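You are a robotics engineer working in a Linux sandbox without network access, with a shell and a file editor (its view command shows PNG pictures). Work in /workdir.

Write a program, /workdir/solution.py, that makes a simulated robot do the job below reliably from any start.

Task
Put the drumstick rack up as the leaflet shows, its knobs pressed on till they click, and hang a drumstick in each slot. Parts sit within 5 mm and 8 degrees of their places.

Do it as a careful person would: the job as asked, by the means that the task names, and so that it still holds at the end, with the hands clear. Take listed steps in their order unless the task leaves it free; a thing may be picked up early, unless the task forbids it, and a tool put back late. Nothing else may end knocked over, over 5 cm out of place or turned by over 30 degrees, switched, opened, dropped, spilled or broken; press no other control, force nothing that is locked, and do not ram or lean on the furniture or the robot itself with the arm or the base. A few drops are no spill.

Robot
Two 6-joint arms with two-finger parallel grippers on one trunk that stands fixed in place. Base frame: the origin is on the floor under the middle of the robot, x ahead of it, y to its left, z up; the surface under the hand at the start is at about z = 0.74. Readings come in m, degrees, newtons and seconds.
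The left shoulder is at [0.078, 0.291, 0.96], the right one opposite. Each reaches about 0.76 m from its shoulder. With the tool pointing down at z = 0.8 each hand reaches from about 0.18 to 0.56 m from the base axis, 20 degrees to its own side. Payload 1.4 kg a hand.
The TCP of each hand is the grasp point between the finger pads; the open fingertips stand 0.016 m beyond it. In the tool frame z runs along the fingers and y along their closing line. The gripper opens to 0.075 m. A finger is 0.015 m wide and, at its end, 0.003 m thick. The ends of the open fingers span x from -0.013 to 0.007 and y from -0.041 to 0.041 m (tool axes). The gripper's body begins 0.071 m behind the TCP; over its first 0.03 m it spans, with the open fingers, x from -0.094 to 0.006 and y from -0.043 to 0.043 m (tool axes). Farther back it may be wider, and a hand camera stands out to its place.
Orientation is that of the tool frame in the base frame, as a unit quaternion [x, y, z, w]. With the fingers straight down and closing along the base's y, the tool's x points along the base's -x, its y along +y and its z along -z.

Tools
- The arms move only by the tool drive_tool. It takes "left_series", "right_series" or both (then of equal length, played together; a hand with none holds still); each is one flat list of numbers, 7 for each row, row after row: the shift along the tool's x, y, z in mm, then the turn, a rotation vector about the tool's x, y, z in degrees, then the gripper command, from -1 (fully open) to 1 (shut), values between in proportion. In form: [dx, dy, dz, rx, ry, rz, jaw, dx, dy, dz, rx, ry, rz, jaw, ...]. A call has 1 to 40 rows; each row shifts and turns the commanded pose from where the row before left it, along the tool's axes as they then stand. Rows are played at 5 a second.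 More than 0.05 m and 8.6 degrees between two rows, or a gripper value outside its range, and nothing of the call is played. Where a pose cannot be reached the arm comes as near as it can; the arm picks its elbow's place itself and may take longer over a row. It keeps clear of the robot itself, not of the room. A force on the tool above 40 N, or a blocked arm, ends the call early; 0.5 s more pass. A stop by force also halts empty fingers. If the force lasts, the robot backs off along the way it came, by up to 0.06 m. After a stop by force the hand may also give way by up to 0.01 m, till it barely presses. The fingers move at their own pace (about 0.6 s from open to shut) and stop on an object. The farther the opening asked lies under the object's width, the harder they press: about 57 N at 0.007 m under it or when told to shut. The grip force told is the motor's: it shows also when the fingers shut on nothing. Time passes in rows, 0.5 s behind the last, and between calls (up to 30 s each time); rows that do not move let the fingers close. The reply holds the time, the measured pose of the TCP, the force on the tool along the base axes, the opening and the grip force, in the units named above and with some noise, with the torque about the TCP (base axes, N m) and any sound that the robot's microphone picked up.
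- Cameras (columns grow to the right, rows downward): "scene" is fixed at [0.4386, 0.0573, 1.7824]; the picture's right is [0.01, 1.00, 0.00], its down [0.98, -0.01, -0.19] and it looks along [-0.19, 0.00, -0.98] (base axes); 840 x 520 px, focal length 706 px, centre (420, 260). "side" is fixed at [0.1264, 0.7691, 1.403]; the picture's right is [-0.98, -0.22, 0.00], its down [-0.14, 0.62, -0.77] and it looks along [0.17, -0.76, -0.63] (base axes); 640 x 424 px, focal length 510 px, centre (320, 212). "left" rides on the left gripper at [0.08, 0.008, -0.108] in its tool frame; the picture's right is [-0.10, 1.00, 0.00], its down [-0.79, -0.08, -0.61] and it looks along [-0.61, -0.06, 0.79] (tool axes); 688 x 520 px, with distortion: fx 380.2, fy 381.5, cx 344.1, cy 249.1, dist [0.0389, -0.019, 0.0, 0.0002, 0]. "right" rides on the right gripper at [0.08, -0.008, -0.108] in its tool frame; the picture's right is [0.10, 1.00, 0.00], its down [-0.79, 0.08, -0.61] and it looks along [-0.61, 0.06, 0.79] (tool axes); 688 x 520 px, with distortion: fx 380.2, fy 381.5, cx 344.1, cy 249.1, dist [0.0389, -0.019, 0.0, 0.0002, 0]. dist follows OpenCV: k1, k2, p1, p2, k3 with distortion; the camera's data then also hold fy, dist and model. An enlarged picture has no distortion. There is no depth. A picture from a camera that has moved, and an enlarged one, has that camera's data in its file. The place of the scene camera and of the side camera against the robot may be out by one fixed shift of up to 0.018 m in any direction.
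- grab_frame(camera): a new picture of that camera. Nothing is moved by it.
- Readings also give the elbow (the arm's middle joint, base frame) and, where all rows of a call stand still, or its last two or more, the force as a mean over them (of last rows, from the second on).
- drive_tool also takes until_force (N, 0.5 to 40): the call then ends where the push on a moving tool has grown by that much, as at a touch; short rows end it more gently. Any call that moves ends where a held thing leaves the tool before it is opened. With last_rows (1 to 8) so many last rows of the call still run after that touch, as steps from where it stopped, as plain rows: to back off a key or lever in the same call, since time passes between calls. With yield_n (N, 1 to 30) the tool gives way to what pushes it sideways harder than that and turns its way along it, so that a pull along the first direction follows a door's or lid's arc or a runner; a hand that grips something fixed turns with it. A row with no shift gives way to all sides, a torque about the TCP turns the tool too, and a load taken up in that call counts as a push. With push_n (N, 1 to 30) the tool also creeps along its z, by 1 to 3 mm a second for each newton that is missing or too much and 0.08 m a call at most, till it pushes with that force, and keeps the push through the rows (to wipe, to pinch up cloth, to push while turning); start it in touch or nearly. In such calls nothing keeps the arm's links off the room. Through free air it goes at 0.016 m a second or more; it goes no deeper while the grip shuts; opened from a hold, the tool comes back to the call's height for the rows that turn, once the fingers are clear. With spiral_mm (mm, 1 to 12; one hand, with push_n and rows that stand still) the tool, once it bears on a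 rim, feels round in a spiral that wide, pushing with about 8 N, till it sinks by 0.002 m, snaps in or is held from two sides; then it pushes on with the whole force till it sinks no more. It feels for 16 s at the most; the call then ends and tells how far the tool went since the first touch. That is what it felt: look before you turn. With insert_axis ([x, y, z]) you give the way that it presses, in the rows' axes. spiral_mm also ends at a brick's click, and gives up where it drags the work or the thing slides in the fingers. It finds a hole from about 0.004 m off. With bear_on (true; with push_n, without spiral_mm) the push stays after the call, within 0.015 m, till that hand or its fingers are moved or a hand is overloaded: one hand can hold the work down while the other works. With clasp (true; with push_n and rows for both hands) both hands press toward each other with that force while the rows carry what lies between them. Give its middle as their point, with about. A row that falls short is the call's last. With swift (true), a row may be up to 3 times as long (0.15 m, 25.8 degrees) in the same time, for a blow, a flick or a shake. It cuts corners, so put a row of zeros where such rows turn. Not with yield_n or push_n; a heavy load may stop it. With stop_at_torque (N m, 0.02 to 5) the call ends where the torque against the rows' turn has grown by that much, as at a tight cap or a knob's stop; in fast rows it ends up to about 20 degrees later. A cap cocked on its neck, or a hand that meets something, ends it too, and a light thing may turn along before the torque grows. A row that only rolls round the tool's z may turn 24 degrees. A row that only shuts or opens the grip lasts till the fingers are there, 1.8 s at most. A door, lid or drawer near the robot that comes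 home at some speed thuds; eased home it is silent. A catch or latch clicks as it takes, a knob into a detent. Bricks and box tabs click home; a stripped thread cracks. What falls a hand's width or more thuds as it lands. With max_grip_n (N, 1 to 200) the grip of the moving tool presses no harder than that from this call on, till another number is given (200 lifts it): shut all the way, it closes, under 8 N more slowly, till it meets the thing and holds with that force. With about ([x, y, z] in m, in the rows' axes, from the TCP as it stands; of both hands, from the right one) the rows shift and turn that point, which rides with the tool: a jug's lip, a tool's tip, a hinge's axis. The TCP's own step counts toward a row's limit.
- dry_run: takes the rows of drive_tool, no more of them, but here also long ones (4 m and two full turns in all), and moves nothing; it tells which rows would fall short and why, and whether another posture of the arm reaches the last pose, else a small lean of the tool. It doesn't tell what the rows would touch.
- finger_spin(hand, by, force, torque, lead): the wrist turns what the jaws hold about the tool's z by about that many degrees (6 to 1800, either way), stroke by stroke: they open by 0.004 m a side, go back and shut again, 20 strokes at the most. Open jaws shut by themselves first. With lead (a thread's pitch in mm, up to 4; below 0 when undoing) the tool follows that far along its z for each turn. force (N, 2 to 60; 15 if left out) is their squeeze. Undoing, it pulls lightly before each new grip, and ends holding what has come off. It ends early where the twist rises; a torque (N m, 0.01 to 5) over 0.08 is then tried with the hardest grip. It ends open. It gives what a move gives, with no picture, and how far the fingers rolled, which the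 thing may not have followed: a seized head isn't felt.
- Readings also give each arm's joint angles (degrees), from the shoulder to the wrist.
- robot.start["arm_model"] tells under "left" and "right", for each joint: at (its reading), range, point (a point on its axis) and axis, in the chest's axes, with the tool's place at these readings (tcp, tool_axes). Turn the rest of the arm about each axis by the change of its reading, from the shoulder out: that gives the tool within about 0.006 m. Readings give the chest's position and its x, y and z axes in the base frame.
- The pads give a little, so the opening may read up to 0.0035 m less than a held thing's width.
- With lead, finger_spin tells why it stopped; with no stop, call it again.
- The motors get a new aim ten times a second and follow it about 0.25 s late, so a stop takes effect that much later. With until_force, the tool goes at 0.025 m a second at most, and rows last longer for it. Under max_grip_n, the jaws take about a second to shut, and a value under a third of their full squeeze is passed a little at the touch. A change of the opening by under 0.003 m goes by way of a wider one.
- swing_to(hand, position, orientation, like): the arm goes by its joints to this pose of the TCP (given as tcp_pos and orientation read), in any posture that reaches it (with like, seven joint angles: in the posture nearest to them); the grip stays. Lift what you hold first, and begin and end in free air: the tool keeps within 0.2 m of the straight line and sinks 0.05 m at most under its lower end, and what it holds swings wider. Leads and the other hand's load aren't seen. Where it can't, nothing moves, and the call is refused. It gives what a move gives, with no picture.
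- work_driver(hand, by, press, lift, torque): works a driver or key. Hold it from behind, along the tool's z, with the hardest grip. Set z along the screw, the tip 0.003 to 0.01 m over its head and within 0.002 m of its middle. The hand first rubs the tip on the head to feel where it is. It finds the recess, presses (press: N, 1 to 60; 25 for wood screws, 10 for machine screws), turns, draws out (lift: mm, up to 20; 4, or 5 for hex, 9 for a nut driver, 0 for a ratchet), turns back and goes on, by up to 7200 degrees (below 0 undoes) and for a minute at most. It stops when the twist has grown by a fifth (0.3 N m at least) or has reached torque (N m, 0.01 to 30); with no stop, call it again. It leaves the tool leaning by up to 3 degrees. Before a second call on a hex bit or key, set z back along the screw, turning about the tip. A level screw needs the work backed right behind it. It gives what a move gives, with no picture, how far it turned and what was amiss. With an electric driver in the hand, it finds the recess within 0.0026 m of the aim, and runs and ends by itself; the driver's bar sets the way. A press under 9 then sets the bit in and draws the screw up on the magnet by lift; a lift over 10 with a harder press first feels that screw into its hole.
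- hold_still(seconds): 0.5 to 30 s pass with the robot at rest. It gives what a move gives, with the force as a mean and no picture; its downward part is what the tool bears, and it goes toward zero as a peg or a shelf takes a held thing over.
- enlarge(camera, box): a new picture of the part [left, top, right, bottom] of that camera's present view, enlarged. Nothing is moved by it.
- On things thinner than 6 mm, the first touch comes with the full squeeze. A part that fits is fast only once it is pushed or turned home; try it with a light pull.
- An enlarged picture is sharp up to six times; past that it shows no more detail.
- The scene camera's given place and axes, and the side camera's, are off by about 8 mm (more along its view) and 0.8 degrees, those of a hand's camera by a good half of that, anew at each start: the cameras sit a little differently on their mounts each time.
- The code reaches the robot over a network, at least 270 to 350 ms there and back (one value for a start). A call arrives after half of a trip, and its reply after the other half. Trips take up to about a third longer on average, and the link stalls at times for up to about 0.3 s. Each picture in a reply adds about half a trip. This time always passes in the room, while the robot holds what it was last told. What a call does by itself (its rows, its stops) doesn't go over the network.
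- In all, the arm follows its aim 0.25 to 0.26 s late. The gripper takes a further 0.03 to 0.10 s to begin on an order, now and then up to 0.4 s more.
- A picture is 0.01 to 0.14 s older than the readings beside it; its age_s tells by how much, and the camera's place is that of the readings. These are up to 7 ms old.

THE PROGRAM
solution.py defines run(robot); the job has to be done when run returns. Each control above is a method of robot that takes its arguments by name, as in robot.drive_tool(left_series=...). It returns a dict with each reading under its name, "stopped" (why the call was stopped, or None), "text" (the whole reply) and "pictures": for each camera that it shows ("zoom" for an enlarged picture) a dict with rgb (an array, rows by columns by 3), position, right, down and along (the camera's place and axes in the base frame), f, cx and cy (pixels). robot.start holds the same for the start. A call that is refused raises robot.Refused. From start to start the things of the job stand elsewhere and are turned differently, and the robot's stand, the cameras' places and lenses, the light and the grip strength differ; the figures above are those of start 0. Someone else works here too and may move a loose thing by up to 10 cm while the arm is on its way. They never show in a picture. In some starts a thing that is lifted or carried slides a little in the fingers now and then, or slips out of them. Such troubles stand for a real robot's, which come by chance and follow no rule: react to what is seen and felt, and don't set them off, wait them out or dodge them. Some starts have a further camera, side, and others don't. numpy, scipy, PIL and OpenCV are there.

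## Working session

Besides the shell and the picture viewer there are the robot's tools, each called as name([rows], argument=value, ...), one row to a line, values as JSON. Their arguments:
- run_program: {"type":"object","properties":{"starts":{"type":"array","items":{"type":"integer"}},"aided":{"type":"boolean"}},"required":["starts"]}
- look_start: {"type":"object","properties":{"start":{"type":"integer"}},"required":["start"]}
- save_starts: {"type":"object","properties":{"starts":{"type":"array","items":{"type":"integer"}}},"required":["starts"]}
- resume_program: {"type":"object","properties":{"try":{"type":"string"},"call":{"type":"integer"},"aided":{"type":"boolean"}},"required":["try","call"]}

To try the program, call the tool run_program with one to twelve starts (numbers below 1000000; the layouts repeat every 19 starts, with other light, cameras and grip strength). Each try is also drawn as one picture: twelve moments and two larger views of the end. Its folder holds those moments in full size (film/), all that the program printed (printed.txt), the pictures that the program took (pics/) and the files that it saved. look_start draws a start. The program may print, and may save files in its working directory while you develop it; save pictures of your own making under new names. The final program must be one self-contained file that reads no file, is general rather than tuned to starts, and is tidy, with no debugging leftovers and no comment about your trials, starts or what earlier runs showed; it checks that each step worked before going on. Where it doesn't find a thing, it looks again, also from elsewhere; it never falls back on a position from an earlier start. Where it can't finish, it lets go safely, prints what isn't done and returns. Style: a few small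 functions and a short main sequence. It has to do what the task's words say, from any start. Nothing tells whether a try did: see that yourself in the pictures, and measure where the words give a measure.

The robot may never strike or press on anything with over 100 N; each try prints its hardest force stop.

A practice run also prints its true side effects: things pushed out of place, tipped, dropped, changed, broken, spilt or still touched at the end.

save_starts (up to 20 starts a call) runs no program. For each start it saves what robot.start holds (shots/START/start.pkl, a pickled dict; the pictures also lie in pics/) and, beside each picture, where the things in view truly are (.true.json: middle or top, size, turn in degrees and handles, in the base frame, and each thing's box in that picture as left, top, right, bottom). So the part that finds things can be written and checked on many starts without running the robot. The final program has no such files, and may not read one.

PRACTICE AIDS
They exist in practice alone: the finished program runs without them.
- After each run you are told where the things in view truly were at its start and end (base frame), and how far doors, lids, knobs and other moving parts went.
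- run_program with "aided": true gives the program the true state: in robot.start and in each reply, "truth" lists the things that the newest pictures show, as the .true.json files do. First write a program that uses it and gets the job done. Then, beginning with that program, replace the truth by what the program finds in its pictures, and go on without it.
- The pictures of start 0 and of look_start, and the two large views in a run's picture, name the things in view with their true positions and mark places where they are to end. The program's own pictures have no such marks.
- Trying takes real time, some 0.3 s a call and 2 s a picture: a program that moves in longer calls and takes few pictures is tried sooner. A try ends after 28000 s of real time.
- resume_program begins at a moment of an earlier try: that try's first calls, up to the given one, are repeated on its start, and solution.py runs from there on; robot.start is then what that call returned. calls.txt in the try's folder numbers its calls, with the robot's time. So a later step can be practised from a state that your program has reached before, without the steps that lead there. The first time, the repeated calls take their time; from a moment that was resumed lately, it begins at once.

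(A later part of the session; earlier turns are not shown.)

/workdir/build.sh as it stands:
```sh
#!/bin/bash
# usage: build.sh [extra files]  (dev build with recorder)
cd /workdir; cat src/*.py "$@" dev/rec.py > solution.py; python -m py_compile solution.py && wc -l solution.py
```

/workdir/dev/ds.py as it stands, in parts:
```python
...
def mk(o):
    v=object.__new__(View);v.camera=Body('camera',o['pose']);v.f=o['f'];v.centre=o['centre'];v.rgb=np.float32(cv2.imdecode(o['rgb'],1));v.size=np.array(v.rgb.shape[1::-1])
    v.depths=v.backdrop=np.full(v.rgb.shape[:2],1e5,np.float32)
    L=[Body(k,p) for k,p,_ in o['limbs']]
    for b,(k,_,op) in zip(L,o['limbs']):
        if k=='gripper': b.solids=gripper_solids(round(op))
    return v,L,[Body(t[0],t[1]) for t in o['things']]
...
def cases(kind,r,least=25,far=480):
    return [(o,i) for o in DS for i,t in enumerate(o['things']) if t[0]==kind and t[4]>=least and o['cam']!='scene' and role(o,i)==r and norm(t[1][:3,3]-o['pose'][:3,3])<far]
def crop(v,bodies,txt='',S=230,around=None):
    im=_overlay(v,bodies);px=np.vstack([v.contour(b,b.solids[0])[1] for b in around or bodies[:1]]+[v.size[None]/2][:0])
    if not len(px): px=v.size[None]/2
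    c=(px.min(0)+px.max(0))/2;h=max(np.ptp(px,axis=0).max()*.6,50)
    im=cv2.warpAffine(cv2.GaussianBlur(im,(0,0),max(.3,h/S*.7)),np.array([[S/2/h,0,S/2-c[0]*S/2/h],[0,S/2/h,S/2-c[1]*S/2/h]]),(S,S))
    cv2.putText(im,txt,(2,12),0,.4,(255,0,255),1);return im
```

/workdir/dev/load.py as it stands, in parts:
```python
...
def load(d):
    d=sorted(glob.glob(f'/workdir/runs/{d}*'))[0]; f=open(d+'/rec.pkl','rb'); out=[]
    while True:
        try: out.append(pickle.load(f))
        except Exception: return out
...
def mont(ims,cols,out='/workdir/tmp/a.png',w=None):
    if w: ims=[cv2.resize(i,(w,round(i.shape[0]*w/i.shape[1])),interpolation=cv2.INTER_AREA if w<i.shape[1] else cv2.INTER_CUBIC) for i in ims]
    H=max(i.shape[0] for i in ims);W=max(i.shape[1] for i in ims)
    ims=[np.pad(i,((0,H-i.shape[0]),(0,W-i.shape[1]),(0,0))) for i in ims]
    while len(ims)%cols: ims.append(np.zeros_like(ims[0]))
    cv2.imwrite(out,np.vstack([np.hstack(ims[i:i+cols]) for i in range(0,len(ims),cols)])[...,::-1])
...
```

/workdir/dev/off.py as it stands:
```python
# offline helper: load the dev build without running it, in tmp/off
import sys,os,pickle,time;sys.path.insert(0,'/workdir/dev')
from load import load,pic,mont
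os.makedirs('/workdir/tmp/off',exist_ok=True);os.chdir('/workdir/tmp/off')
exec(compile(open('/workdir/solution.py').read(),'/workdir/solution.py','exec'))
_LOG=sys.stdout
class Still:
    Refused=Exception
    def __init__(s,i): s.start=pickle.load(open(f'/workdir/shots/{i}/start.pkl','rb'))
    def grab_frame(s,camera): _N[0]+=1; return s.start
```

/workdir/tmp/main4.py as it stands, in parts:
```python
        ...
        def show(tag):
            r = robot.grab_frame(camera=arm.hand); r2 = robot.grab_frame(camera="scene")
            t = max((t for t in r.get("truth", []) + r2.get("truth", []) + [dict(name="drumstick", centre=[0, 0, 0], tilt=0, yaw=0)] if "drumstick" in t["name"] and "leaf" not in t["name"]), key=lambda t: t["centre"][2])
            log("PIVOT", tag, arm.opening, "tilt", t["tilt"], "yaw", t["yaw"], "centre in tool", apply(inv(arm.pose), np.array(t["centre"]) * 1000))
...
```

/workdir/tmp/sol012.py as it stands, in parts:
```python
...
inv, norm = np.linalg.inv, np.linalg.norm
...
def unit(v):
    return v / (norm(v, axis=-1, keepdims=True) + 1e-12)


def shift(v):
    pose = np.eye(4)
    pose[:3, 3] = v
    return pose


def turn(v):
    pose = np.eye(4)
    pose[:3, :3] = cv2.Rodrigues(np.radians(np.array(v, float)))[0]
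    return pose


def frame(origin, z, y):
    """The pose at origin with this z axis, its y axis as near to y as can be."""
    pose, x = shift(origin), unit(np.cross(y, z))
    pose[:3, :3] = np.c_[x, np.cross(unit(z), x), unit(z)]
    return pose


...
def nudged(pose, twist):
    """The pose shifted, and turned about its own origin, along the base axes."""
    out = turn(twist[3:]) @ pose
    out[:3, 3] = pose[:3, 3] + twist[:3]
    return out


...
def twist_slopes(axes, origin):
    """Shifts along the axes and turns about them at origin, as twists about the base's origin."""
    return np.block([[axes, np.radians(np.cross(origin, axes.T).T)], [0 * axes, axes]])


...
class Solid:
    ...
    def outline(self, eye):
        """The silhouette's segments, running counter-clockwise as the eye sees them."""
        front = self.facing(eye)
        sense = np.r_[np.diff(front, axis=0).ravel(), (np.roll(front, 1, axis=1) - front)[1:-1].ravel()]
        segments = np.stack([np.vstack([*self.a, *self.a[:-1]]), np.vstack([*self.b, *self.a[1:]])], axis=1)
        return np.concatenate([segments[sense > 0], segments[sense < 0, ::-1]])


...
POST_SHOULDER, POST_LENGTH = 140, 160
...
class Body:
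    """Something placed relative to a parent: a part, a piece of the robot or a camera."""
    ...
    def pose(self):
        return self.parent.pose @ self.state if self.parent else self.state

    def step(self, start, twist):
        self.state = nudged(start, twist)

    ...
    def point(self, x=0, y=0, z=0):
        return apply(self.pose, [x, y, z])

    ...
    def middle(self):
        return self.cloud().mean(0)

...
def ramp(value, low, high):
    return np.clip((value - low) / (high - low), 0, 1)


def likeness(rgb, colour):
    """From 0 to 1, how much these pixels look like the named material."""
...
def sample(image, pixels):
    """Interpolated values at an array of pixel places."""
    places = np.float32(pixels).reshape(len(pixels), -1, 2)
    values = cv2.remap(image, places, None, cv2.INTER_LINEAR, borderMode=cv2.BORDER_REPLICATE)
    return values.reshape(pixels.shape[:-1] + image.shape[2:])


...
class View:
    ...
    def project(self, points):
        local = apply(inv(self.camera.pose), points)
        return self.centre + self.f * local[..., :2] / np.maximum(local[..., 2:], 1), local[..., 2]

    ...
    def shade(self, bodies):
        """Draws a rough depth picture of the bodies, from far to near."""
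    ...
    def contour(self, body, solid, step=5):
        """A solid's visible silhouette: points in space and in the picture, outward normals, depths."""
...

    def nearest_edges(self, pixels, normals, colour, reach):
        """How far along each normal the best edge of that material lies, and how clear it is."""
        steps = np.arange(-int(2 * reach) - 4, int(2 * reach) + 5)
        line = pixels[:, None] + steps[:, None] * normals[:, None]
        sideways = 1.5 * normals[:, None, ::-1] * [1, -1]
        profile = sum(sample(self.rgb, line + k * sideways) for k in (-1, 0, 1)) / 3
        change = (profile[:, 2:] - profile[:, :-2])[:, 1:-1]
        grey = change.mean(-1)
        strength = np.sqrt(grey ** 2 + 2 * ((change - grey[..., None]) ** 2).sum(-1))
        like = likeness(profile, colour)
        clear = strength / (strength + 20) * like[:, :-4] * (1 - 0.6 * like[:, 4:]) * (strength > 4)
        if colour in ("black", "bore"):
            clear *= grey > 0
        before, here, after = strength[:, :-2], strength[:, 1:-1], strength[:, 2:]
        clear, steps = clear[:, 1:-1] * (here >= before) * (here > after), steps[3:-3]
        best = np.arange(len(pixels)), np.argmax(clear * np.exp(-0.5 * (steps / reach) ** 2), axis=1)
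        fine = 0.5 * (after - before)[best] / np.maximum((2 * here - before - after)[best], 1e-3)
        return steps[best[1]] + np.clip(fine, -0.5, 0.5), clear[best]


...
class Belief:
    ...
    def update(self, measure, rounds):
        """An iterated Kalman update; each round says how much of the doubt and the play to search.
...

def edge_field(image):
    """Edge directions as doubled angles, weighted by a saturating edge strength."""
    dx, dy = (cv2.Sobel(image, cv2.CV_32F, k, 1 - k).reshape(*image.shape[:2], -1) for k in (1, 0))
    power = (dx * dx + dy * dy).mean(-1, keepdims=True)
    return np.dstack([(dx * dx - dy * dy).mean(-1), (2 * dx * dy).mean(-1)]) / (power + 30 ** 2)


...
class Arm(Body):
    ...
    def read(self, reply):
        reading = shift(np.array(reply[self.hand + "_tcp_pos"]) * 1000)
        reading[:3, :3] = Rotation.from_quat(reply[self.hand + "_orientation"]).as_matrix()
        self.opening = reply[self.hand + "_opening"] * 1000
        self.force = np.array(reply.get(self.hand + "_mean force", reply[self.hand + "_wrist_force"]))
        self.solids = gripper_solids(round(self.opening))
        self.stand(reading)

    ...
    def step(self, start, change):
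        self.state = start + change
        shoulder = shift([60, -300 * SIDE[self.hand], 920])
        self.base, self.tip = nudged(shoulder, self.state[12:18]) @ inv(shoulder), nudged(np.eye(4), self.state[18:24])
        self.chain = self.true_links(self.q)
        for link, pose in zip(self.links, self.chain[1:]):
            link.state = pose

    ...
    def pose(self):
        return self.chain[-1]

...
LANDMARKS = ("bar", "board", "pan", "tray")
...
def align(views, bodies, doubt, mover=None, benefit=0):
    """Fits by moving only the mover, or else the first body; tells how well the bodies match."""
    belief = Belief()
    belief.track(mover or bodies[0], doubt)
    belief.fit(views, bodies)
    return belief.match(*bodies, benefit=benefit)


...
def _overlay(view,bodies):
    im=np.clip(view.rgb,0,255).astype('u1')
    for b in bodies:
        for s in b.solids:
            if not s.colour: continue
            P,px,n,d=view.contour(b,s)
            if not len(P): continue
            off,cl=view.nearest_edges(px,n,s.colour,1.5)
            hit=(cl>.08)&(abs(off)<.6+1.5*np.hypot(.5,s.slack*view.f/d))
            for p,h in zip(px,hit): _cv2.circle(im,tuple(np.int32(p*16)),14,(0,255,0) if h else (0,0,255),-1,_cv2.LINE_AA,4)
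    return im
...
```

View /workdir/tmp/m.png

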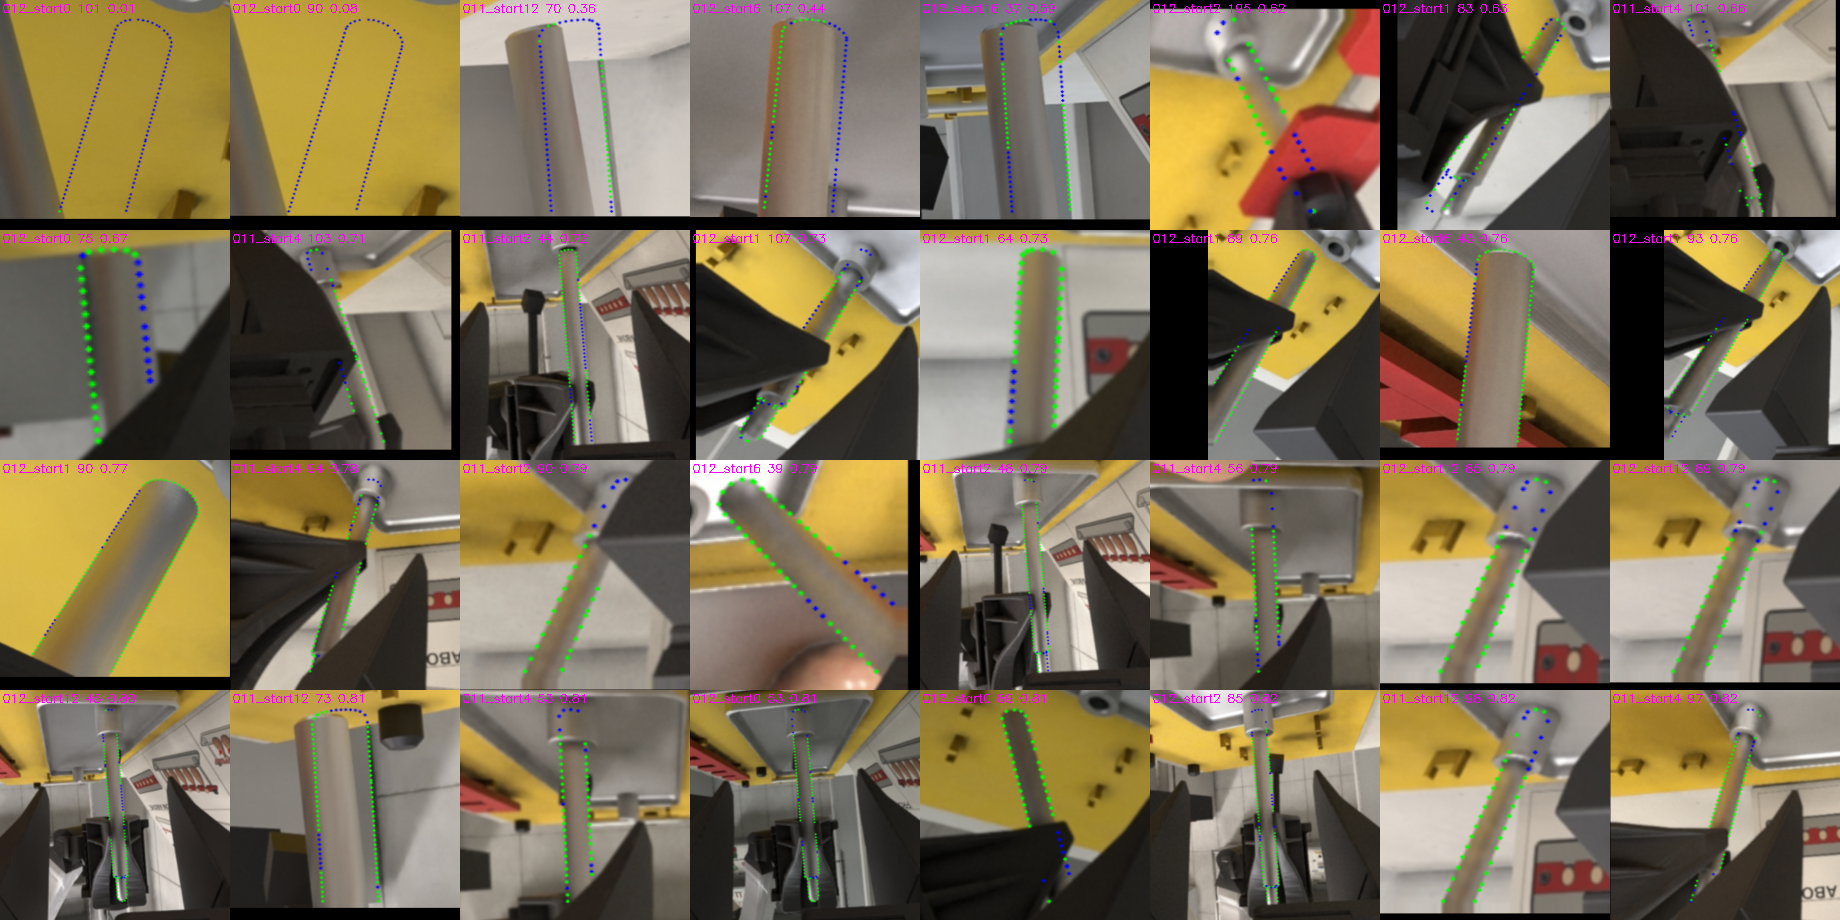

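```bash
cd /workdir; cat > tmp/e.py <<'E'
import sys;sys.path.insert(0,'dev');from sub import sub
sub('30',('    def nearest_edges(','def edge_field('),'''    def edges(self, pixels, normals, colour, reach):
        """For each pixel's step along the normals: just where an edge of that material lies, and how clear it is."""
        steps = np.arange(-reach - 3, reach + 4)
        line = pixels[:, None] + steps[:, None] * normals[:, None]
        sideways = 1.5 * normals[:, None, ::-1] * [1, -1]
        profile = sum(sample(self.rgb, line + k * sideways) for k in (-1, 0, 1)) / 3
        change = (profile[:, 2:] - profile[:, :-2])[:, 1:-1]
        grey = change.mean(-1)
        strength = np.sqrt(grey ** 2 + 2 * ((change - grey[..., None]) ** 2).sum(-1))
        like = likeness(profile, colour)
        clear = strength / (strength + P['sat']) * like[:, :-4] * (1 - P['out'] * like[:, 4:]) * (strength > P['min'])
        if colour in ("black", "bore"):
            clear *= grey > 0
        before, here, after = strength[:, :-2], strength[:, 1:-1], strength[:, 2:]
        fine = 0.5 * (after - before) / np.maximum(2 * here - before - after, 1e-3)
        return steps[3:-3] + np.clip(fine, -0.5, 0.5), clear[:, 1:-1] * (here >= before) * (here > after)


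P = dict(sat=20, out=0.6, min=4, K=5, n=600, top=20, gens=8, blur=0.25, shrink=0.65, hit=0.2)


class Outline:
    """A solid's visible outline, with the edges across it as far out as the doubt of the state says."""

    def __init__(self, view, body, solid, slopes, doubt):
        points, pixels, normals, depth = view.contour(body, solid)
        self.view, self.body, self.count = view, body, len(points)
        if self.count:
            local = np.c_[normals * view.f, -((pixels - view.centre) * normals).sum(1)] / depth[:, None]
            gradients = local @ view.camera.pose[:3, :3].T
            self.rows = np.c_[gradients, np.radians(np.cross(points, gradients))] @ slopes
            self.sigma = np.hypot(0.5, solid.slack * view.f / depth)
            self.spread = np.sqrt((self.rows @ doubt * self.rows).sum(1).mean() + 1e-9)
            self.reach = int(min(4 * self.spread, 150) + 2 * self.sigma.mean() + 3)
            self.places, self.clear = view.edges(pixels, normals, solid.colour, self.reach)

    def support(self, shifts, blur):
        """How well edges bear out each of many shifts of the outline's points."""
        width = np.hypot(self.sigma.mean() + 0.3, blur * self.spread)
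        soft = cv2.filter2D(self.clear, -1, np.exp(-0.5 * (np.arange(-self.reach, self.reach + 1)[None] / width) ** 2),
                            borderType=cv2.BORDER_CONSTANT)
        soft = np.minimum(soft, cv2.dilate(self.clear, np.ones((1, int(2 * width) * 2 + 1))))
        columns = np.clip(np.int32(shifts + self.reach + 0.5), 0, 2 * self.reach)
        return soft.ravel()[columns + soft.shape[1] * np.arange(self.count)].sum(1) / (1 + self.count / 24)

    def pull(self, width):
        """The information on the state, the pull on it, and how well each point lies on an edge."""
        best = np.arange(self.count), np.argmax(self.clear * np.exp(-0.5 * self.places ** 2 / (1 + self.sigma[:, None] ** 2 + width ** 2)), axis=1)
        offsets, clear = self.places[best], self.clear[best]
        hits = ramp(clear, 0.04, P['hit']) * ramp(np.abs(offsets) / (self.sigma + 0.4), 2, 1)
        trust = clear * ramp(hits.mean() + width / 4, 0.1, 0.5) / (1 + offsets ** 2 / (self.sigma ** 2 + 0.75 + width ** 2)) ** 2
        weights = trust / self.sigma ** 2 / (1 + trust.sum() / 12)
        return self.rows.T @ (self.rows * weights[:, None]), self.rows.T @ (weights * offsets), hits


def likeliest_change(outlines, doubt):
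    """The change of state, within the doubt, that lays the outlines on edges best; bred from random ones."""
    values, vectors = np.linalg.eigh(doubt)
    root, random = vectors * np.sqrt(np.maximum(values, 0)), np.random.default_rng(0)
    effects, axes = np.linalg.eigh(root.T @ sum(o.rows.T @ o.rows / o.count for o in outlines) @ root)
    basis = root @ axes[:, -12:][:, effects[-12:] > 0.1]
    rows, best = [np.float32(outline.rows @ basis).T for outline in outlines], np.zeros((1, basis.shape[1]))
    for generation in range(P['gens'] if effects[-1] > 1 else 0):
        scale = P['shrink'] ** generation
        noise = random.normal(0, 1.2, (P['n'] * (1 if generation else 3), basis.shape[1]))
        noise *= np.where(random.random(noise.shape) < 0.15, 1, scale * random.random((len(noise), 1)) if generation else 1)
        trials = np.float32(np.vstack([best, random.choice(best, len(noise)) + noise]))
        support = sum(outline.support(trials @ slopes, P['blur'] * scale) for outline, slopes in zip(outlines, rows))
        best = trials[np.argsort((trials ** 2).sum(1) / 2 - P['K'] * support)[:P['top']]]
    return basis @ best[0]


class Belief:
    """A joint Gaussian estimate of the states of some bodies, refined by pictures."""

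    def __init__(self):
        self.part, self.covariance, self.hits = {}, np.zeros((0, 0)), {}

    def track(self, body, doubt):
        """Begins anew with a body whose state has this spread."""
        if body not in self.part:
            self.part[body] = slice(len(self.covariance), len(self.covariance) + len(doubt))
            self.covariance = np.pad(self.covariance, (0, len(doubt)))
        self.fade(self.part[body], 0, doubt)

    def fade(self, part, keep, doubt):
        """Keeps a share of what is known of a part of the state; the rest reverts to the doubt."""
        self.covariance[part] *= keep
        self.covariance[:, part] *= keep
        self.covariance[part, part] += (1 - keep ** 2) * np.diag(np.square(doubt))

    def slopes(self, body):
        rows = self.slopes(body.parent) if body.parent else np.zeros((6, len(self.covariance)))
        if body in self.part:
            rows[:, self.part[body]] = body.slopes()
        return rows

    def outlines(self, views, bodies, doubt):
        slopes = {body: self.slopes(body) for body in bodies + [view.camera for view in views]}
        outlines = (Outline(view, body, solid, slopes[body] - slopes[view.camera], doubt)
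                    for view in views for body in bodies for solid in body.solids if solid.colour)
        return [outline for outline in outlines if outline.count]

    def fit(self, views, bodies, least=0):
        """An iterated Kalman update that lays the bodies' outlines on the edges, if at least that share fits."""
        def move(change):
            for body, part in self.part.items():
                body.step(starts[body], change[part])
            return change

        starts, prior = {body: body.state for body in self.part}, self.covariance
        moved, gain = np.zeros(len(prior)), np.eye(len(prior))
        self.hits.update(dict.fromkeys(bodies, ()))
        for doubt in (prior, prior / 16):
            if not (outlines := self.outlines(views, bodies, doubt)):
                break
            moved = move(moved + likeliest_change(outlines, doubt))
        for width in (1.5, 0.5, 0):
            if not (outlines := self.outlines(views, bodies, 0 * prior)):
                break
            information, pull, hits = zip(*(outline.pull(width) for outline in outlines))
            gain = inv(np.eye(len(prior)) + sum(information) @ prior)
            moved = move(prior @ gain @ (sum(pull) + sum(information) @ moved))
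            self.hits.update({body: [hit for outline, found in zip(outlines, hits) if outline.body is body for hit in found]
                              for body in bodies})
        if self.match(*bodies) < least:
            move(0 * moved)
        else:
            self.covariance = (prior @ gain + gain.T @ prior) / 2

    def match(self, *bodies, benefit=0):
        """The share of the bodies' outline on edges in their last fit; benefit if little of it showed."""
        hits = [hit for body in bodies for hit in self.hits.get(body, ())]
        return float((sum(hits) + 6 * benefit) / (len(hits) + 6))

    def between(self, body, other, point):
        """The covariance of a body's twist about a point, relative to another body."""
        slopes = inv(twist_slopes(np.eye(3), point)) @ (self.slopes(body) - self.slopes(other))
        return slopes @ self.covariance @ slopes.T


''')
sub('dev/rec.py',"""            off,cl=view.nearest_edges(px,n,s.colour,1.5)
            hit=(cl>.08)&(abs(off)<.6+1.5*np.hypot(.5,s.slack*view.f/d))
""","""            hit=Outline(view,b,s,np.eye(6),np.zeros((6,6))).pull(0)[2]>.5
""")
E
python tmp/e.py; ./build.sh; cat > dev/bench.py <<'E'
exec(open('/workdir/dev/ds.py').read())
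DOUBT={'own':(4,.3,4,1,7,1),'helper':(3,3,3,1.2,1.2,1.2),'seated':(1.5,1.5,1.5,1,1,1),'loose':(6,6,4,2,2,3)}
def miss(v,b,true):
    P_,px,n,d=v.contour(Body(b.kind,true),b.solids[0]);Q=v.contour(b,b.solids[0],1)[1]
    if not len(Q) or not len(px): return 99
    return float(np.percentile(cKDTree(Q).query(px)[0]*d/v.f,80))
def trial(o,i,r,rng,doubt=None,scale=1):
    v,L,T=mk(o);b=T[i];true=b.pose;doubt=np.array(doubt or DOUBT[r],float)
    base=next(l.pose for l,h in zip(L[1:3],('left','right')) if h==o['cam']) if r=='own' else shift(b.middle())
    m=Body('m',nudged(np.eye(4),scale*rng.normal(0,doubt)),Body('b',base));b.parent=m;b.state=inv(base)@true
    v.shade(L+[t for t in T if t is not b]);t=time.time()
    s=align([v],[b],doubt,m);return miss(v,b,true),s,time.time()-t,v,b
def bench(kind,r,n=60,show=None,rep=1):
    C=[c for c in cases(kind,r) if c[0]['things'][c[1]][3]>.45];rng=np.random.default_rng(1);C=[C[k] for k in rng.permutation(len(C))[:n]]*rep;R=[]
    for o,i in C:
        e,s,t,v,b=trial(o,i,r,rng);R.append((e,s,t))
        if e>1.5 and show is not None: show.append(crop(v,[b],'%s %d e%.1f m%.2f'%(o['run'][2:],o['n'],e,s)))
    e,s,t=np.array(R).T;ok=e<1.5
    print('%-9s %-6s n %3d bad %2d med %.2f | match ok %s bad %s | %.2fs'%(kind,r,len(e),(~ok).sum(),np.median(e),np.percentile(s[ok],[2,10,50]).round(2),np.sort(s[~ok])[::-1][:6].round(2),t.mean()),flush=True)
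ALL=[('post',r) for r in DOUBT]+[('bar','helper'),('bar','own'),('knob','helper'),('knob','own'),('knob','loose'),('drumstick','helper'),('drumstick','own'),('drumstick','loose')]
E
cat > tmp/q.py <<'E'
exec(open('/workdir/dev/bench.py').read())
S=[]
for a in ALL: bench(*a,show=S)
if 'SOL' not in os.environ: mont(S[:32],8,'/workdir/tmp/m.png')
E
(SOL=/workdir/tmp/sol012.py python tmp/q.py > tmp/d1.txt 2>&1 &); python tmp/q.py; echo OLD; cat tmp/d1.txt
```

```text
1632 solution.py
post      own    n  60 bad  3 med 0.30 | match ok [0.63 0.68 0.81] bad [0.8  0.77 0.51] | 0.05s
post      helper n  60 bad  5 med 0.28 | match ok [0.56 0.63 0.77] bad [0.88 0.75 0.57 0.56 0.48] | 0.03s
post      seated n  60 bad  1 med 0.37 | match ok [0.43 0.57 0.69] bad [0.71] | 0.01s
post      loose  n  60 bad  4 med 0.33 | match ok [0.45 0.63 0.74] bad [0.74 0.68 0.58 0.42] | 0.03s
bar       helper n  29 bad  1 med 0.50 | match ok [0.43 0.56 0.68] bad [0.35] | 0.04s
bar       own    n  25 bad  2 med 0.66 | match ok [0.82 0.83 0.86] bad [0.57 0.53] | 0.06s
knob      helper n  21 bad  1 med 0.21 | match ok [0.45 0.47 0.53] bad [0.48] | 0.03s
knob      own    n  24 bad  0 med 0.22 | match ok [0.58 0.61 0.72] bad [] | 0.02s
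knob      loose  n  58 bad  3 med 0.29 | match ok [0.48 0.59 0.71] bad [0.25 0.2  0.02] | 0.02s
drumstick helper n  32 bad  6 med 0.74 | match ok [0.51 0.54 0.62] bad [0.63 0.61 0.57 0.56 0.56 0.55] | 0.02s
drumstick own    n  16 bad  8 med 1.40 | match ok [0.55 0.56 0.6 ] bad [0.63 0.62 0.6  0.59 0.58 0.55] | 0.02s
drumstick loose  n  60 bad 29 med 1.43 | match ok [0.47 0.58 0.65] bad [0.82 0.72 0.64 0.64 0.63 0.62] | 0.02s
OLD
post      own    n  60 bad  7 med 0.35 | match ok [0.62 0.71 0.81] bad [0.81 0.76 0.75 0.71 0.71 0.65] | 0.02s
post      helper n  60 bad 14 med 0.29 | match ok [0.55 0.7  0.82] bad [0.76 0.73 0.71 0.64 0.59 0.56] | 0.02s
post      seated n  60 bad  8 med 0.40 | match ok [0.5  0.54 0.74] bad [0.78 0.64 0.55 0.47 0.42 0.42] | 0.01s
post      loose  n  60 bad  8 med 0.34 | match ok [0.5  0.63 0.77] bad [0.88 0.68 0.66 0.46 0.45 0.41] | 0.02s
bar       helper n  29 bad  9 med 0.78 | match ok [0.35 0.49 0.7 ] bad [0.49 0.43 0.42 0.37 0.34 0.29] | 0.02s
bar       own    n  25 bad  3 med 0.66 | match ok [0.83 0.84 0.87] bad [0.6  0.49 0.42] | 0.03s
knob      helper n  21 bad  3 med 0.25 | match ok [0.48 0.49 0.58] bad [0.49 0.12 0.11] | 0.01s
knob      own    n  24 bad  0 med 0.24 | match ok [0.52 0.62 0.73] bad [] | 0.01s
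knob      loose  n  58 bad  5 med 0.30 | match ok [0.54 0.6  0.74] bad [0.24 0.19 0.03 0.   0.  ] | 0.01s
drumstick helper n  32 bad  9 med 0.76 | match ok [0.52 0.55 0.65] bad [0.59 0.5  0.47 0.45 0.36 0.35] | 0.01s
drumstick own    n  16 bad  7 med 1.24 | match ok [0.6  0.6  0.63] bad [0.64 0.64 0.58 0.55 0.53 0.5 ] | 0.01s
drumstick loose  n  60 bad 35 med 2.11 | match ok [0.45 0.53 0.65] bad [0.82 0.68 0.66 0.65 0.65 0.6 ] | 0.01s
```

View /workdir/tmp/m.png

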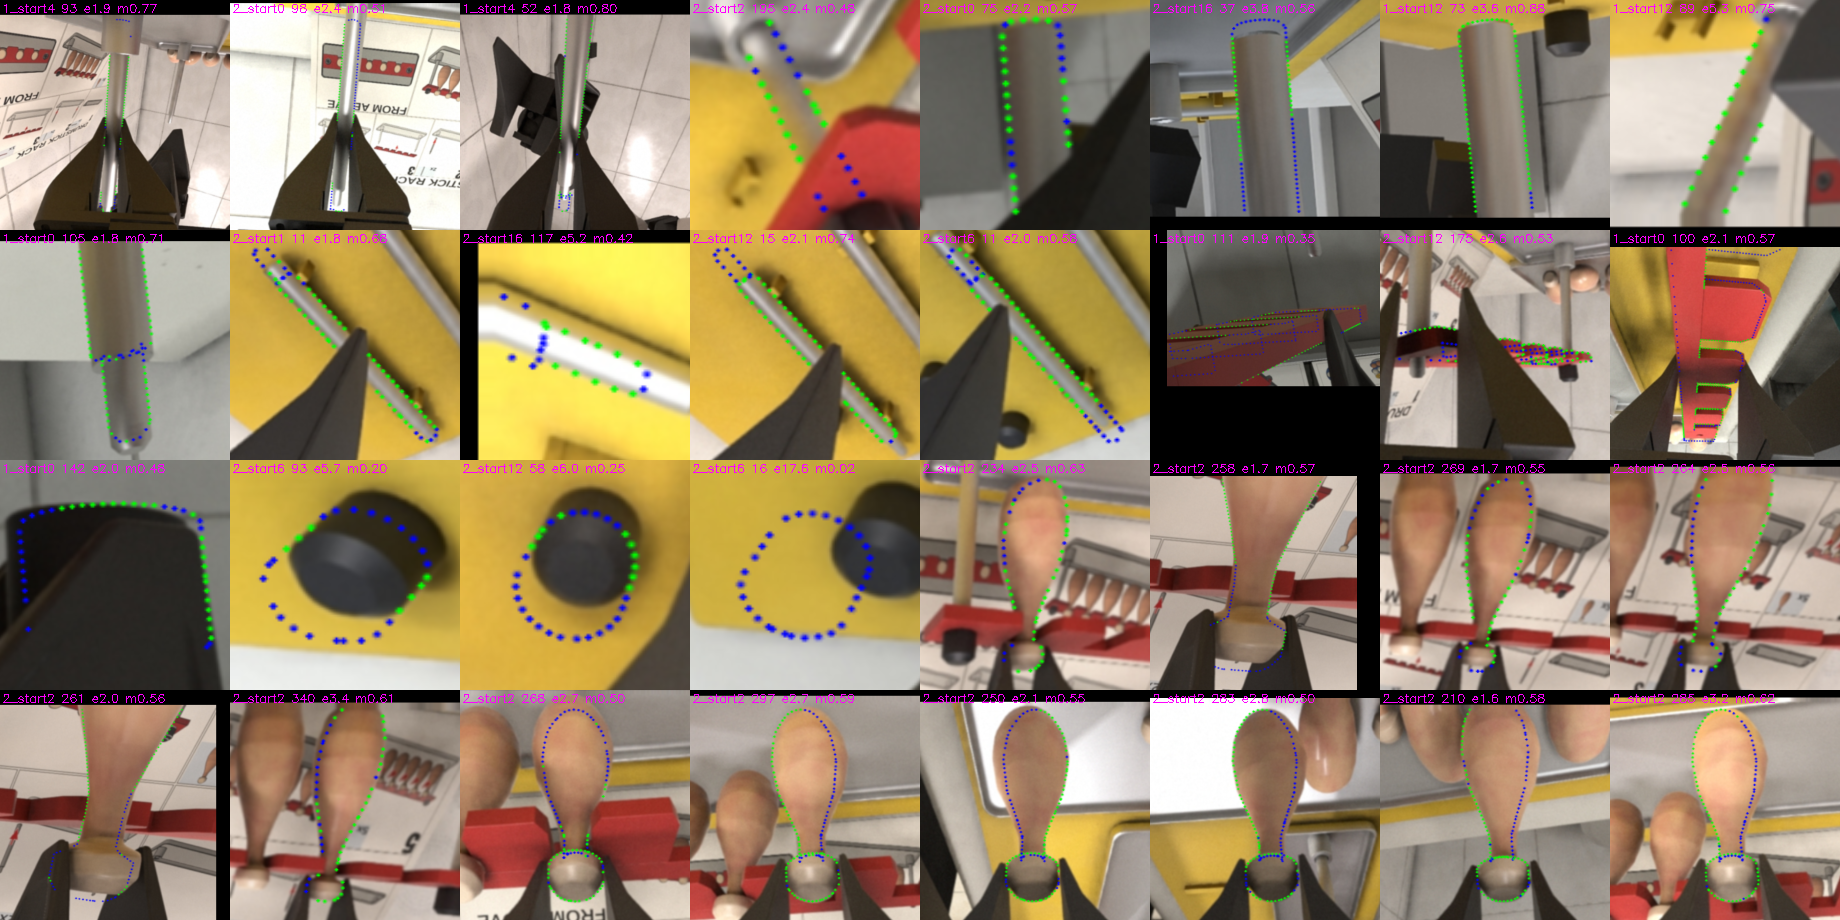

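```bash
cd /workdir; cat > tmp/e.py <<'E'
import sys;sys.path.insert(0,'dev');from sub import sub
sub('30','for doubt in (prior, prior / 16):',"for doubt in (prior * share for share in P['passes']):",'hit=0.2)','hit=0.2, passes=(1,1/16))')
E
python tmp/e.py; ./build.sh; cat > tmp/fix.py <<'E'
exec(open('/workdir/dev/bench.py').read())
P.update(K=10,passes=(1,.5,.06))
for f in sorted(glob.glob('/workdir/tmp/ds/*.pkl'))[int(sys.argv[1])::2]:
    D=pickle.load(open(f,'rb'))
    for o in D:
        o['things']=[(t[0],t[1]@turn(Z*90),*t[2:]) if t[0]=='drumstick' else t for t in o['things']]
        v,L,T=mk(o);v.shade(L+T)
        for i,b in enumerate(T):
            t=o['things'][i]
            if t[4]>=25 and t[0] in('post','drumstick','knob','bar') and o['cam']!='scene':
                base=shift(b.middle());m=Body('m',np.eye(4),Body('b',base));b.parent=m;b.state=inv(base)@b.state
                s=align([v],[b],(1.2,1.2,1,1,1,1),m);o['things'][i]=(t[0],b.pose,t[2],s,*t[4:])
    pickle.dump(D,open(f+'.new','wb'))
E
python tmp/fix.py 0 & python tmp/fix.py 1; wait; for f in tmp/ds/*.new; do mv $f ${f%.new}; done
cat > tmp/q.py <<'E'
exec(open('/workdir/dev/bench.py').read())
import io
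P0=dict(P)
for opt in eval(sys.argv[1]):
    P.update(P0);P.update(opt);f=io.StringIO();t=time.time()
    with contextlib.redirect_stdout(f):
        for a in ALL: bench(*a,n=100)
    print(opt,[int(l.split('bad')[1].split()[0]) for l in f.getvalue().splitlines()],round(time.time()-t),flush=True)
E
python tmp/q.py "[{},dict(K=10),dict(K=20),dict(K=10,passes=(1,.5,.06)),dict(K=10,sat=10),dict(K=10,sat=40)]" > tmp/d1.txt & python tmp/q.py "[dict(K=10,blur=.12),dict(K=10,blur=.4),dict(K=10,out=.3),dict(K=10,top=50),dict(K=10,n=300,gens=6),dict(K=10,shrink=.8)]"; wait; cat tmp/d1.txt
```

```text
1632 solution.py
{'K': 10, 'blur': 0.12} [4, 3, 3, 3, 1, 1, 0, 0, 1, 0, 1, 4] 29
{'K': 10, 'blur': 0.4} [5, 3, 3, 3, 1, 1, 0, 0, 1, 0, 0, 5] 28
{'K': 10, 'out': 0.3} [2, 4, 3, 6, 1, 2, 0, 0, 2, 0, 1, 7] 29
{'K': 10, 'top': 50} [6, 3, 3, 6, 1, 1, 0, 0, 2, 0, 1, 5] 30
{'K': 10, 'n': 300, 'gens': 6} [6, 3, 3, 6, 4, 1, 0, 0, 1, 0, 0, 5] 25
{'K': 10, 'shrink': 0.8} [5, 3, 3, 6, 0, 1, 0, 0, 1, 0, 0, 7] 26
{} [5, 4, 3, 6, 1, 2, 1, 0, 2, 0, 0, 6] 31
{'K': 10} [5, 3, 3, 6, 1, 1, 1, 0, 2, 0, 0, 5] 32
{'K': 20} [2, 3, 3, 6, 1, 1, 0, 0, 2, 0, 0, 3] 31
{'K': 10, 'passes': (1, 0.5, 0.06)} [5, 3, 3, 6, 1, 1, 0, 0, 1, 0, 0, 3] 34
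{'K': 10, 'sat': 10} [5, 3, 3, 5, 1, 1, 0, 0, 1, 0, 0, 6] 28
{'K': 10, 'sat': 40} [5, 4, 3, 2, 1, 1, 0, 0, 1, 0, 0, 4] 24
```

```bash
cd /workdir; cat >> dev/bench.py <<'E'
def cam_bench(n=80,doubt=(10,10,10,3,3,3),show=None):
    rng=np.random.default_rng(2);C=[o for o in DS if o['n']<20 and o['cam']!='scene' and sum(t[3]*t[4] for t in o['things'] if t[0] in LANDMARKS)>150][:n];R=[]
    for o in C:
        v,L,T=mk(o);true=v.camera.state;pts=np.vstack([v.contour(b,b.solids[0])[0] for b in T]);px=v.project(pts)[0]
        v.shade(L[1:]);v.backdrop=v.depths
        v.camera.state=nudged(true,rng.normal(0,doubt));v.shade(T);t=time.time();B=[b for b in T if b.kind in LANDMARKS]
        s=align([v],B,doubt,v.camera);e=np.percentile(norm(v.project(pts)[0]-px,axis=1),80);R.append((e,s,time.time()-t))
        if e>4 and show is not None: show.append(crop(v,B,'%s %d e%.1f m%.2f'%(o['run'][2:],o['n'],e,s),around=B))
    e,s,t=np.array(R).T;ok=e<4
    print('camera n %3d bad %2d med %.2f | match ok %s bad %s | %.2fs'%(len(e),(~ok).sum(),np.median(e),np.percentile(s[ok],[2,10,50]).round(2),np.sort(s[~ok])[::-1][:6].round(2),t.mean()),flush=True)
E
cat > tmp/q2.py <<'E'
exec(open('/workdir/dev/bench.py').read())
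P.update(K=20,passes=(1,.5,.06),sat=30);P0=dict(P)
for opt in eval(sys.argv[1]):
    P.update(P0);P.update(opt);print(opt,end=' ');cam_bench()
E
cat > tmp/q3.py <<'E'
exec(open('/workdir/dev/bench.py').read())
P.update(K=20,passes=(1,.5,.06),sat=30,hit=.17);S=[]
for a in ALL: bench(*a,n=160,show=S)
mont(S[:32],8,'/workdir/tmp/m.png')
E
python tmp/q2.py "[{},dict(blur=.12),dict(passes=(1,.1,.01))]" > tmp/d1.txt & python tmp/q3.py; wait; cat tmp/d1.txt
```

```text
post      own    n  97 bad  4 med 0.27 | match ok [0.58 0.69 0.82] bad [0.8  0.76 0.74 0.5 ] | 0.02s
post      helper n 158 bad  2 med 0.27 | match ok [0.51 0.61 0.75] bad [0.75 0.73] | 0.03s
post      seated n 160 bad  3 med 0.41 | match ok [0.48 0.56 0.69] bad [0.69 0.66 0.63] | 0.02s
post      loose  n 118 bad  8 med 0.32 | match ok [0.47 0.65 0.75] bad [0.82 0.79 0.75 0.74 0.64 0.6 ] | 0.03s
bar       helper n  31 bad  1 med 0.46 | match ok [0.45 0.55 0.67] bad [0.34] | 0.04s
bar       own    n  25 bad  1 med 0.65 | match ok [0.82 0.82 0.85] bad [0.63] | 0.06s
knob      helper n  21 bad  0 med 0.19 | match ok [0.44 0.45 0.52] bad [] | 0.03s
knob      own    n  24 bad  0 med 0.22 | match ok [0.54 0.6  0.7 ] bad [] | 0.02s
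knob      loose  n  58 bad  0 med 0.28 | match ok [0.52 0.59 0.72] bad [] | 0.02s
drumstick helper n  32 bad  0 med 0.39 | match ok [0.61 0.74 0.8 ] bad [] | 0.03s
drumstick own    n  16 bad  1 med 0.47 | match ok [0.7  0.73 0.79] bad [0.68] | 0.03s
drumstick loose  n 160 bad  5 med 0.51 | match ok [0.51 0.59 0.76] bad [0.7  0.68 0.65 0.59 0.39] | 0.02s
{} camera n  80 bad  3 med 0.43 | match ok [0.71 0.8  0.86] bad [0.87 0.85 0.84] | 0.25s
{'blur': 0.12} camera n  80 bad  2 med 0.44 | match ok [0.71 0.8  0.86] bad [0.86 0.84] | 0.23s
{'passes': (1, 0.1, 0.01)} camera n  80 bad  5 med 0.46 | match ok [0.71 0.81 0.86] bad [0.86 0.85 0.84 0.55 0.5 ] | 0.16s
```

View /workdir/tmp/m.png

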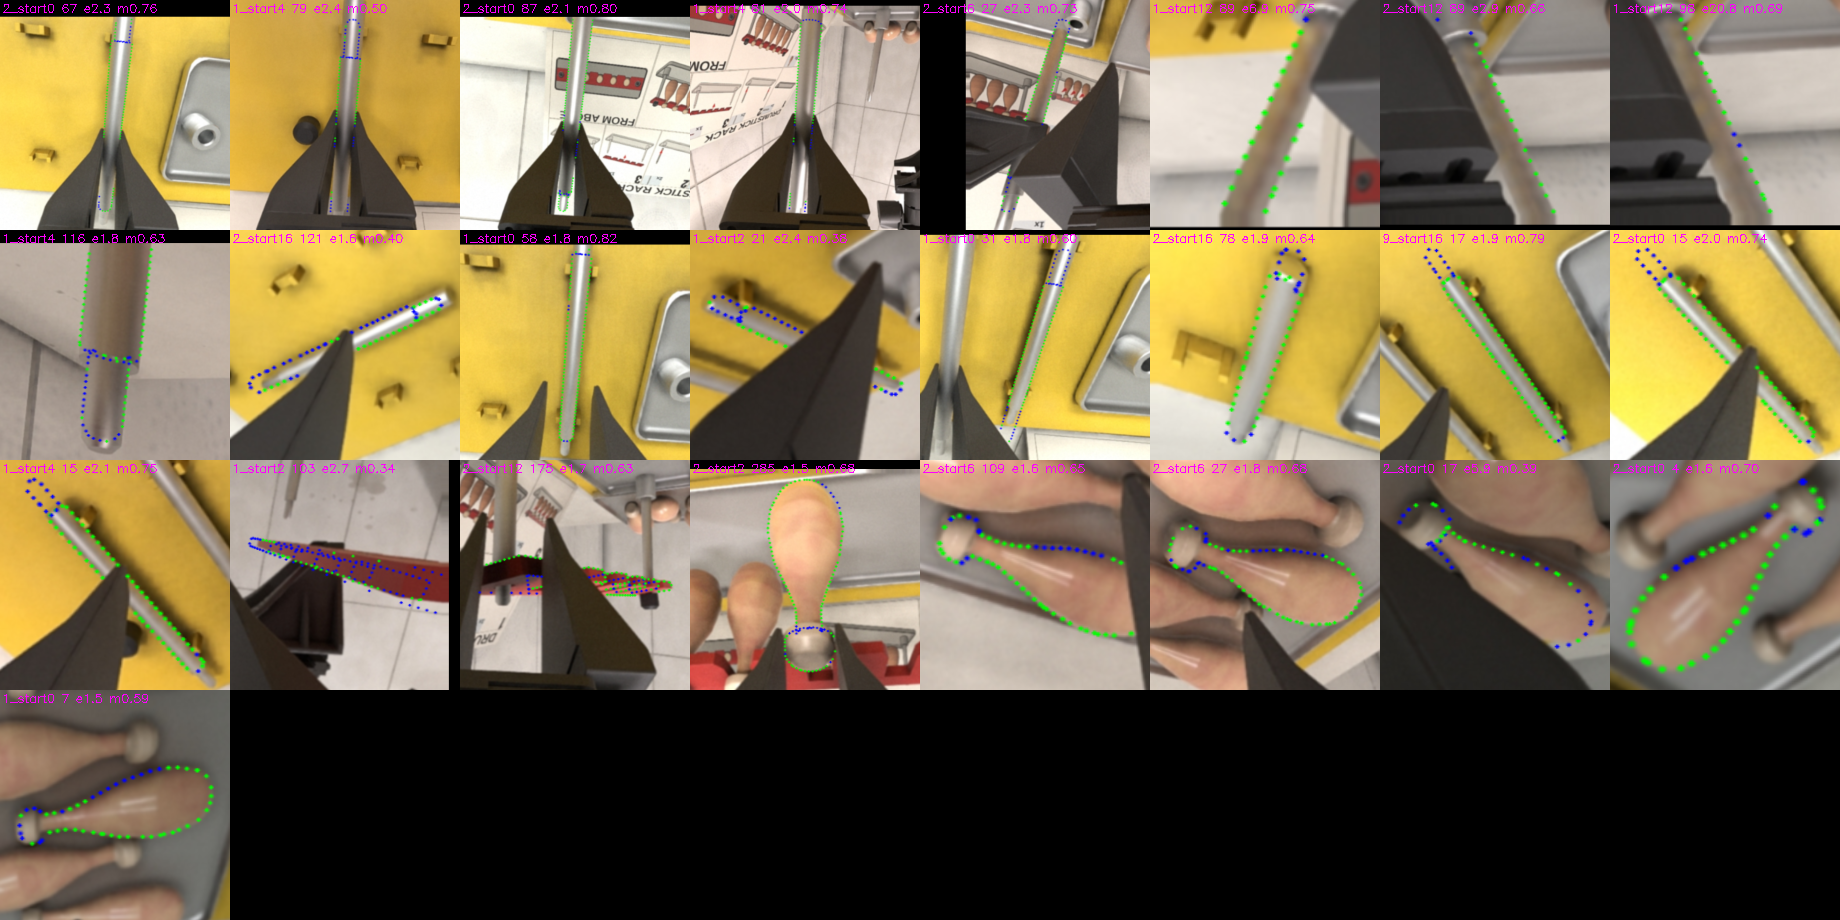

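```bash
cd /workdir; cat > tmp/e.py <<'E'
import sys;sys.path.insert(0,'dev');from sub import sub
sub('30',"""    return ramp(yellow, 0.24, 0.14) * ramp(red, 0.14, 0.08)""","""    return np.maximum(ramp(yellow, 0.24, 0.14) * ramp(red, 0.14, 0.08), P['chrome'] * (colour == "chrome"))""",
("P = dict(","\n"),"P = dict(sat=30, out=0.6, min=4, K=20, n=600, top=20, gens=8, blur=0.15, shrink=0.65, hit=0.17, passes=(1,.5,.06), chrome=0)")
sub('20','''(POST_LENGTH, 2.5)],
                   "steel")]''','''(POST_LENGTH, 2.5)],
                   "chrome")]''')
E
python tmp/e.py; ./build.sh; cat > tmp/fix.py <<'E'
exec(open('/workdir/dev/bench.py').read())
P.update(chrome=.3)
for f in sorted(glob.glob('/workdir/tmp/ds/*.pkl'))[int(sys.argv[1])::2]:
    D=pickle.load(open(f,'rb'))
    for o in D:
        lying=[i for i,t in enumerate(o['things']) if t[0]=='post' and abs(t[1][2,2])<.5]
        if not lying: continue
        for i in lying: t=o['things'][i];o['things'][i]=(t[0],t[1]@frame(Z*160,-Z,-Y),*t[2:])
        v,L,T=mk(o);v.shade(L+T)
        for i in lying:
            t=o['things'][i];b=T[i]
            base=shift(b.middle());m=Body('m',np.eye(4),Body('b',base));b.parent=m;b.state=inv(base)@b.state
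            s=align([v],[b],(.7,.7,.7,.5,.5,.5),m);o['things'][i]=(t[0],b.pose,t[2],s,*t[4:])
    pickle.dump(D,open(f+'.new','wb'))
E
python tmp/fix.py 0 & python tmp/fix.py 1; wait; for f in tmp/ds/*.new; do mv $f ${f%.new}; done
cat >> dev/bench.py <<'E'
def sep(kind,r,n=50):
    C=[c for c in cases(kind,r,40,360) if c[0]['things'][c[1]][3]>.25];rng=np.random.default_rng(1);R=[]
    for o,i in [C[k] for k in rng.permutation(len(C))[:n]]:
        e,s,_,v,b=trial(o,i,r,rng);m=b.parent;m.state=np.eye(4);side=unit(np.cross(b.axis,b.point()-v.camera.point()))
        m.parent.state=shift(side*rng.choice([-1,1])*(75 if kind=='bar' else 36))@m.parent.state
        R.append((e,s,align([v],[b],DOUBT[r],m)))
    e,s,f=np.array(R).T;print('  %-9s %-6s bad %d/%d true %s false %s'%(kind,r,(e>1.5).sum(),len(e),np.percentile(s,[3,15,50]).round(2),np.percentile(f,[50,85,97]).round(2)),flush=True)
E
cat > tmp/q.py <<'E'
exec(open('/workdir/dev/bench.py').read())
P0=dict(P)
for opt in eval(sys.argv[1]):
    P.update(P0);P.update(opt);print(opt)
    for a in [('post','helper'),('post','loose'),('post','seated')]+[('knob','helper'),('drumstick','helper'),('bar','helper')]*('chrome' not in opt): sep(*a,n=80)
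E
python tmp/q.py "[{},dict(hit=.3),dict(hit=.45)]" > tmp/d1.txt & python tmp/q.py "[dict(chrome=.3),dict(chrome=.6),dict(chrome=.5,hit=.3),dict(chrome=.5,hit=.3,out=.3)]"; wait; cat tmp/d1.txt
```

```text
1632 solution.py
{'chrome': 0.3}
  post      helper bad 0/80 true [0.56 0.67 0.8 ] false [0.25 0.45 0.6 ]
  post      loose  bad 2/80 true [0.56 0.71 0.83] false [0.37 0.87 0.9 ]
  post      seated bad 0/74 true [0.43 0.57 0.65] false [0.15 0.26 0.36]
{'chrome': 0.6}
  post      helper bad 1/80 true [0.54 0.67 0.79] false [0.27 0.46 0.6 ]
  post      loose  bad 3/80 true [0.6  0.72 0.83] false [0.52 0.87 0.89]
  post      seated bad 2/74 true [0.44 0.58 0.66] false [0.21 0.3  0.38]
{'chrome': 0.5, 'hit': 0.3}
  post      helper bad 0/80 true [0.36 0.44 0.6 ] false [0.19 0.3  0.45]
  post      loose  bad 2/80 true [0.51 0.69 0.8 ] false [0.36 0.85 0.88]
  post      seated bad 1/74 true [0.28 0.38 0.43] false [0.11 0.2  0.32]
{'chrome': 0.5, 'hit': 0.3, 'out': 0.3}
  post      helper bad 1/80 true [0.63 0.69 0.79] false [0.27 0.46 0.61]
  post      loose  bad 3/80 true [0.53 0.72 0.83] false [0.69 0.87 0.89]
  post      seated bad 4/74 true [0.52 0.59 0.66] false [0.2  0.3  0.38]
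{}
  post      helper bad 0/80 true [0.56 0.68 0.79] false [0.25 0.44 0.6 ]
  post      loose  bad 3/80 true [0.54 0.72 0.83] false [0.38 0.87 0.9 ]
  post      seated bad 0/74 true [0.39 0.55 0.64] false [0.14 0.26 0.36]
  knob      helper bad 0/17 true [0.43 0.44 0.53] false [0.04 0.2  0.32]
  drumstick helper bad 1/32 true [0.67 0.74 0.8 ] false [0.11 0.17 0.33]
  bar       helper bad 4/35 true [0.37 0.45 0.66] false [0.01 0.32 0.4 ]
{'hit': 0.3}
  post      helper bad 0/80 true [0.36 0.44 0.59] false [0.18 0.29 0.45]
  post      loose  bad 3/80 true [0.51 0.7  0.81] false [0.34 0.86 0.89]
  post      seated bad 0/74 true [0.25 0.36 0.42] false [0.1  0.19 0.32]
  knob      helper bad 0/17 true [0.41 0.42 0.5 ] false [0.04 0.19 0.21]
  drumstick helper bad 1/32 true [0.63 0.68 0.77] false [0.09 0.15 0.3 ]
  bar       helper bad 4/35 true [0.33 0.41 0.61] false [0.01 0.28 0.38]
{'hit': 0.45}
  post      helper bad 0/80 true [0.25 0.29 0.41] false [0.13 0.2  0.32]
  post      loose  bad 3/80 true [0.48 0.62 0.72] false [0.28 0.8  0.87]
  post      seated bad 0/74 true [0.18 0.25 0.29] false [0.07 0.13 0.22]
  knob      helper bad 0/17 true [0.4  0.42 0.45] false [0.04 0.15 0.2 ]
  drumstick helper bad 1/32 true [0.58 0.62 0.73] false [0.07 0.14 0.28]
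  bar       helper bad 4/35 true [0.29 0.32 0.52] false [0.01 0.25 0.37]
```

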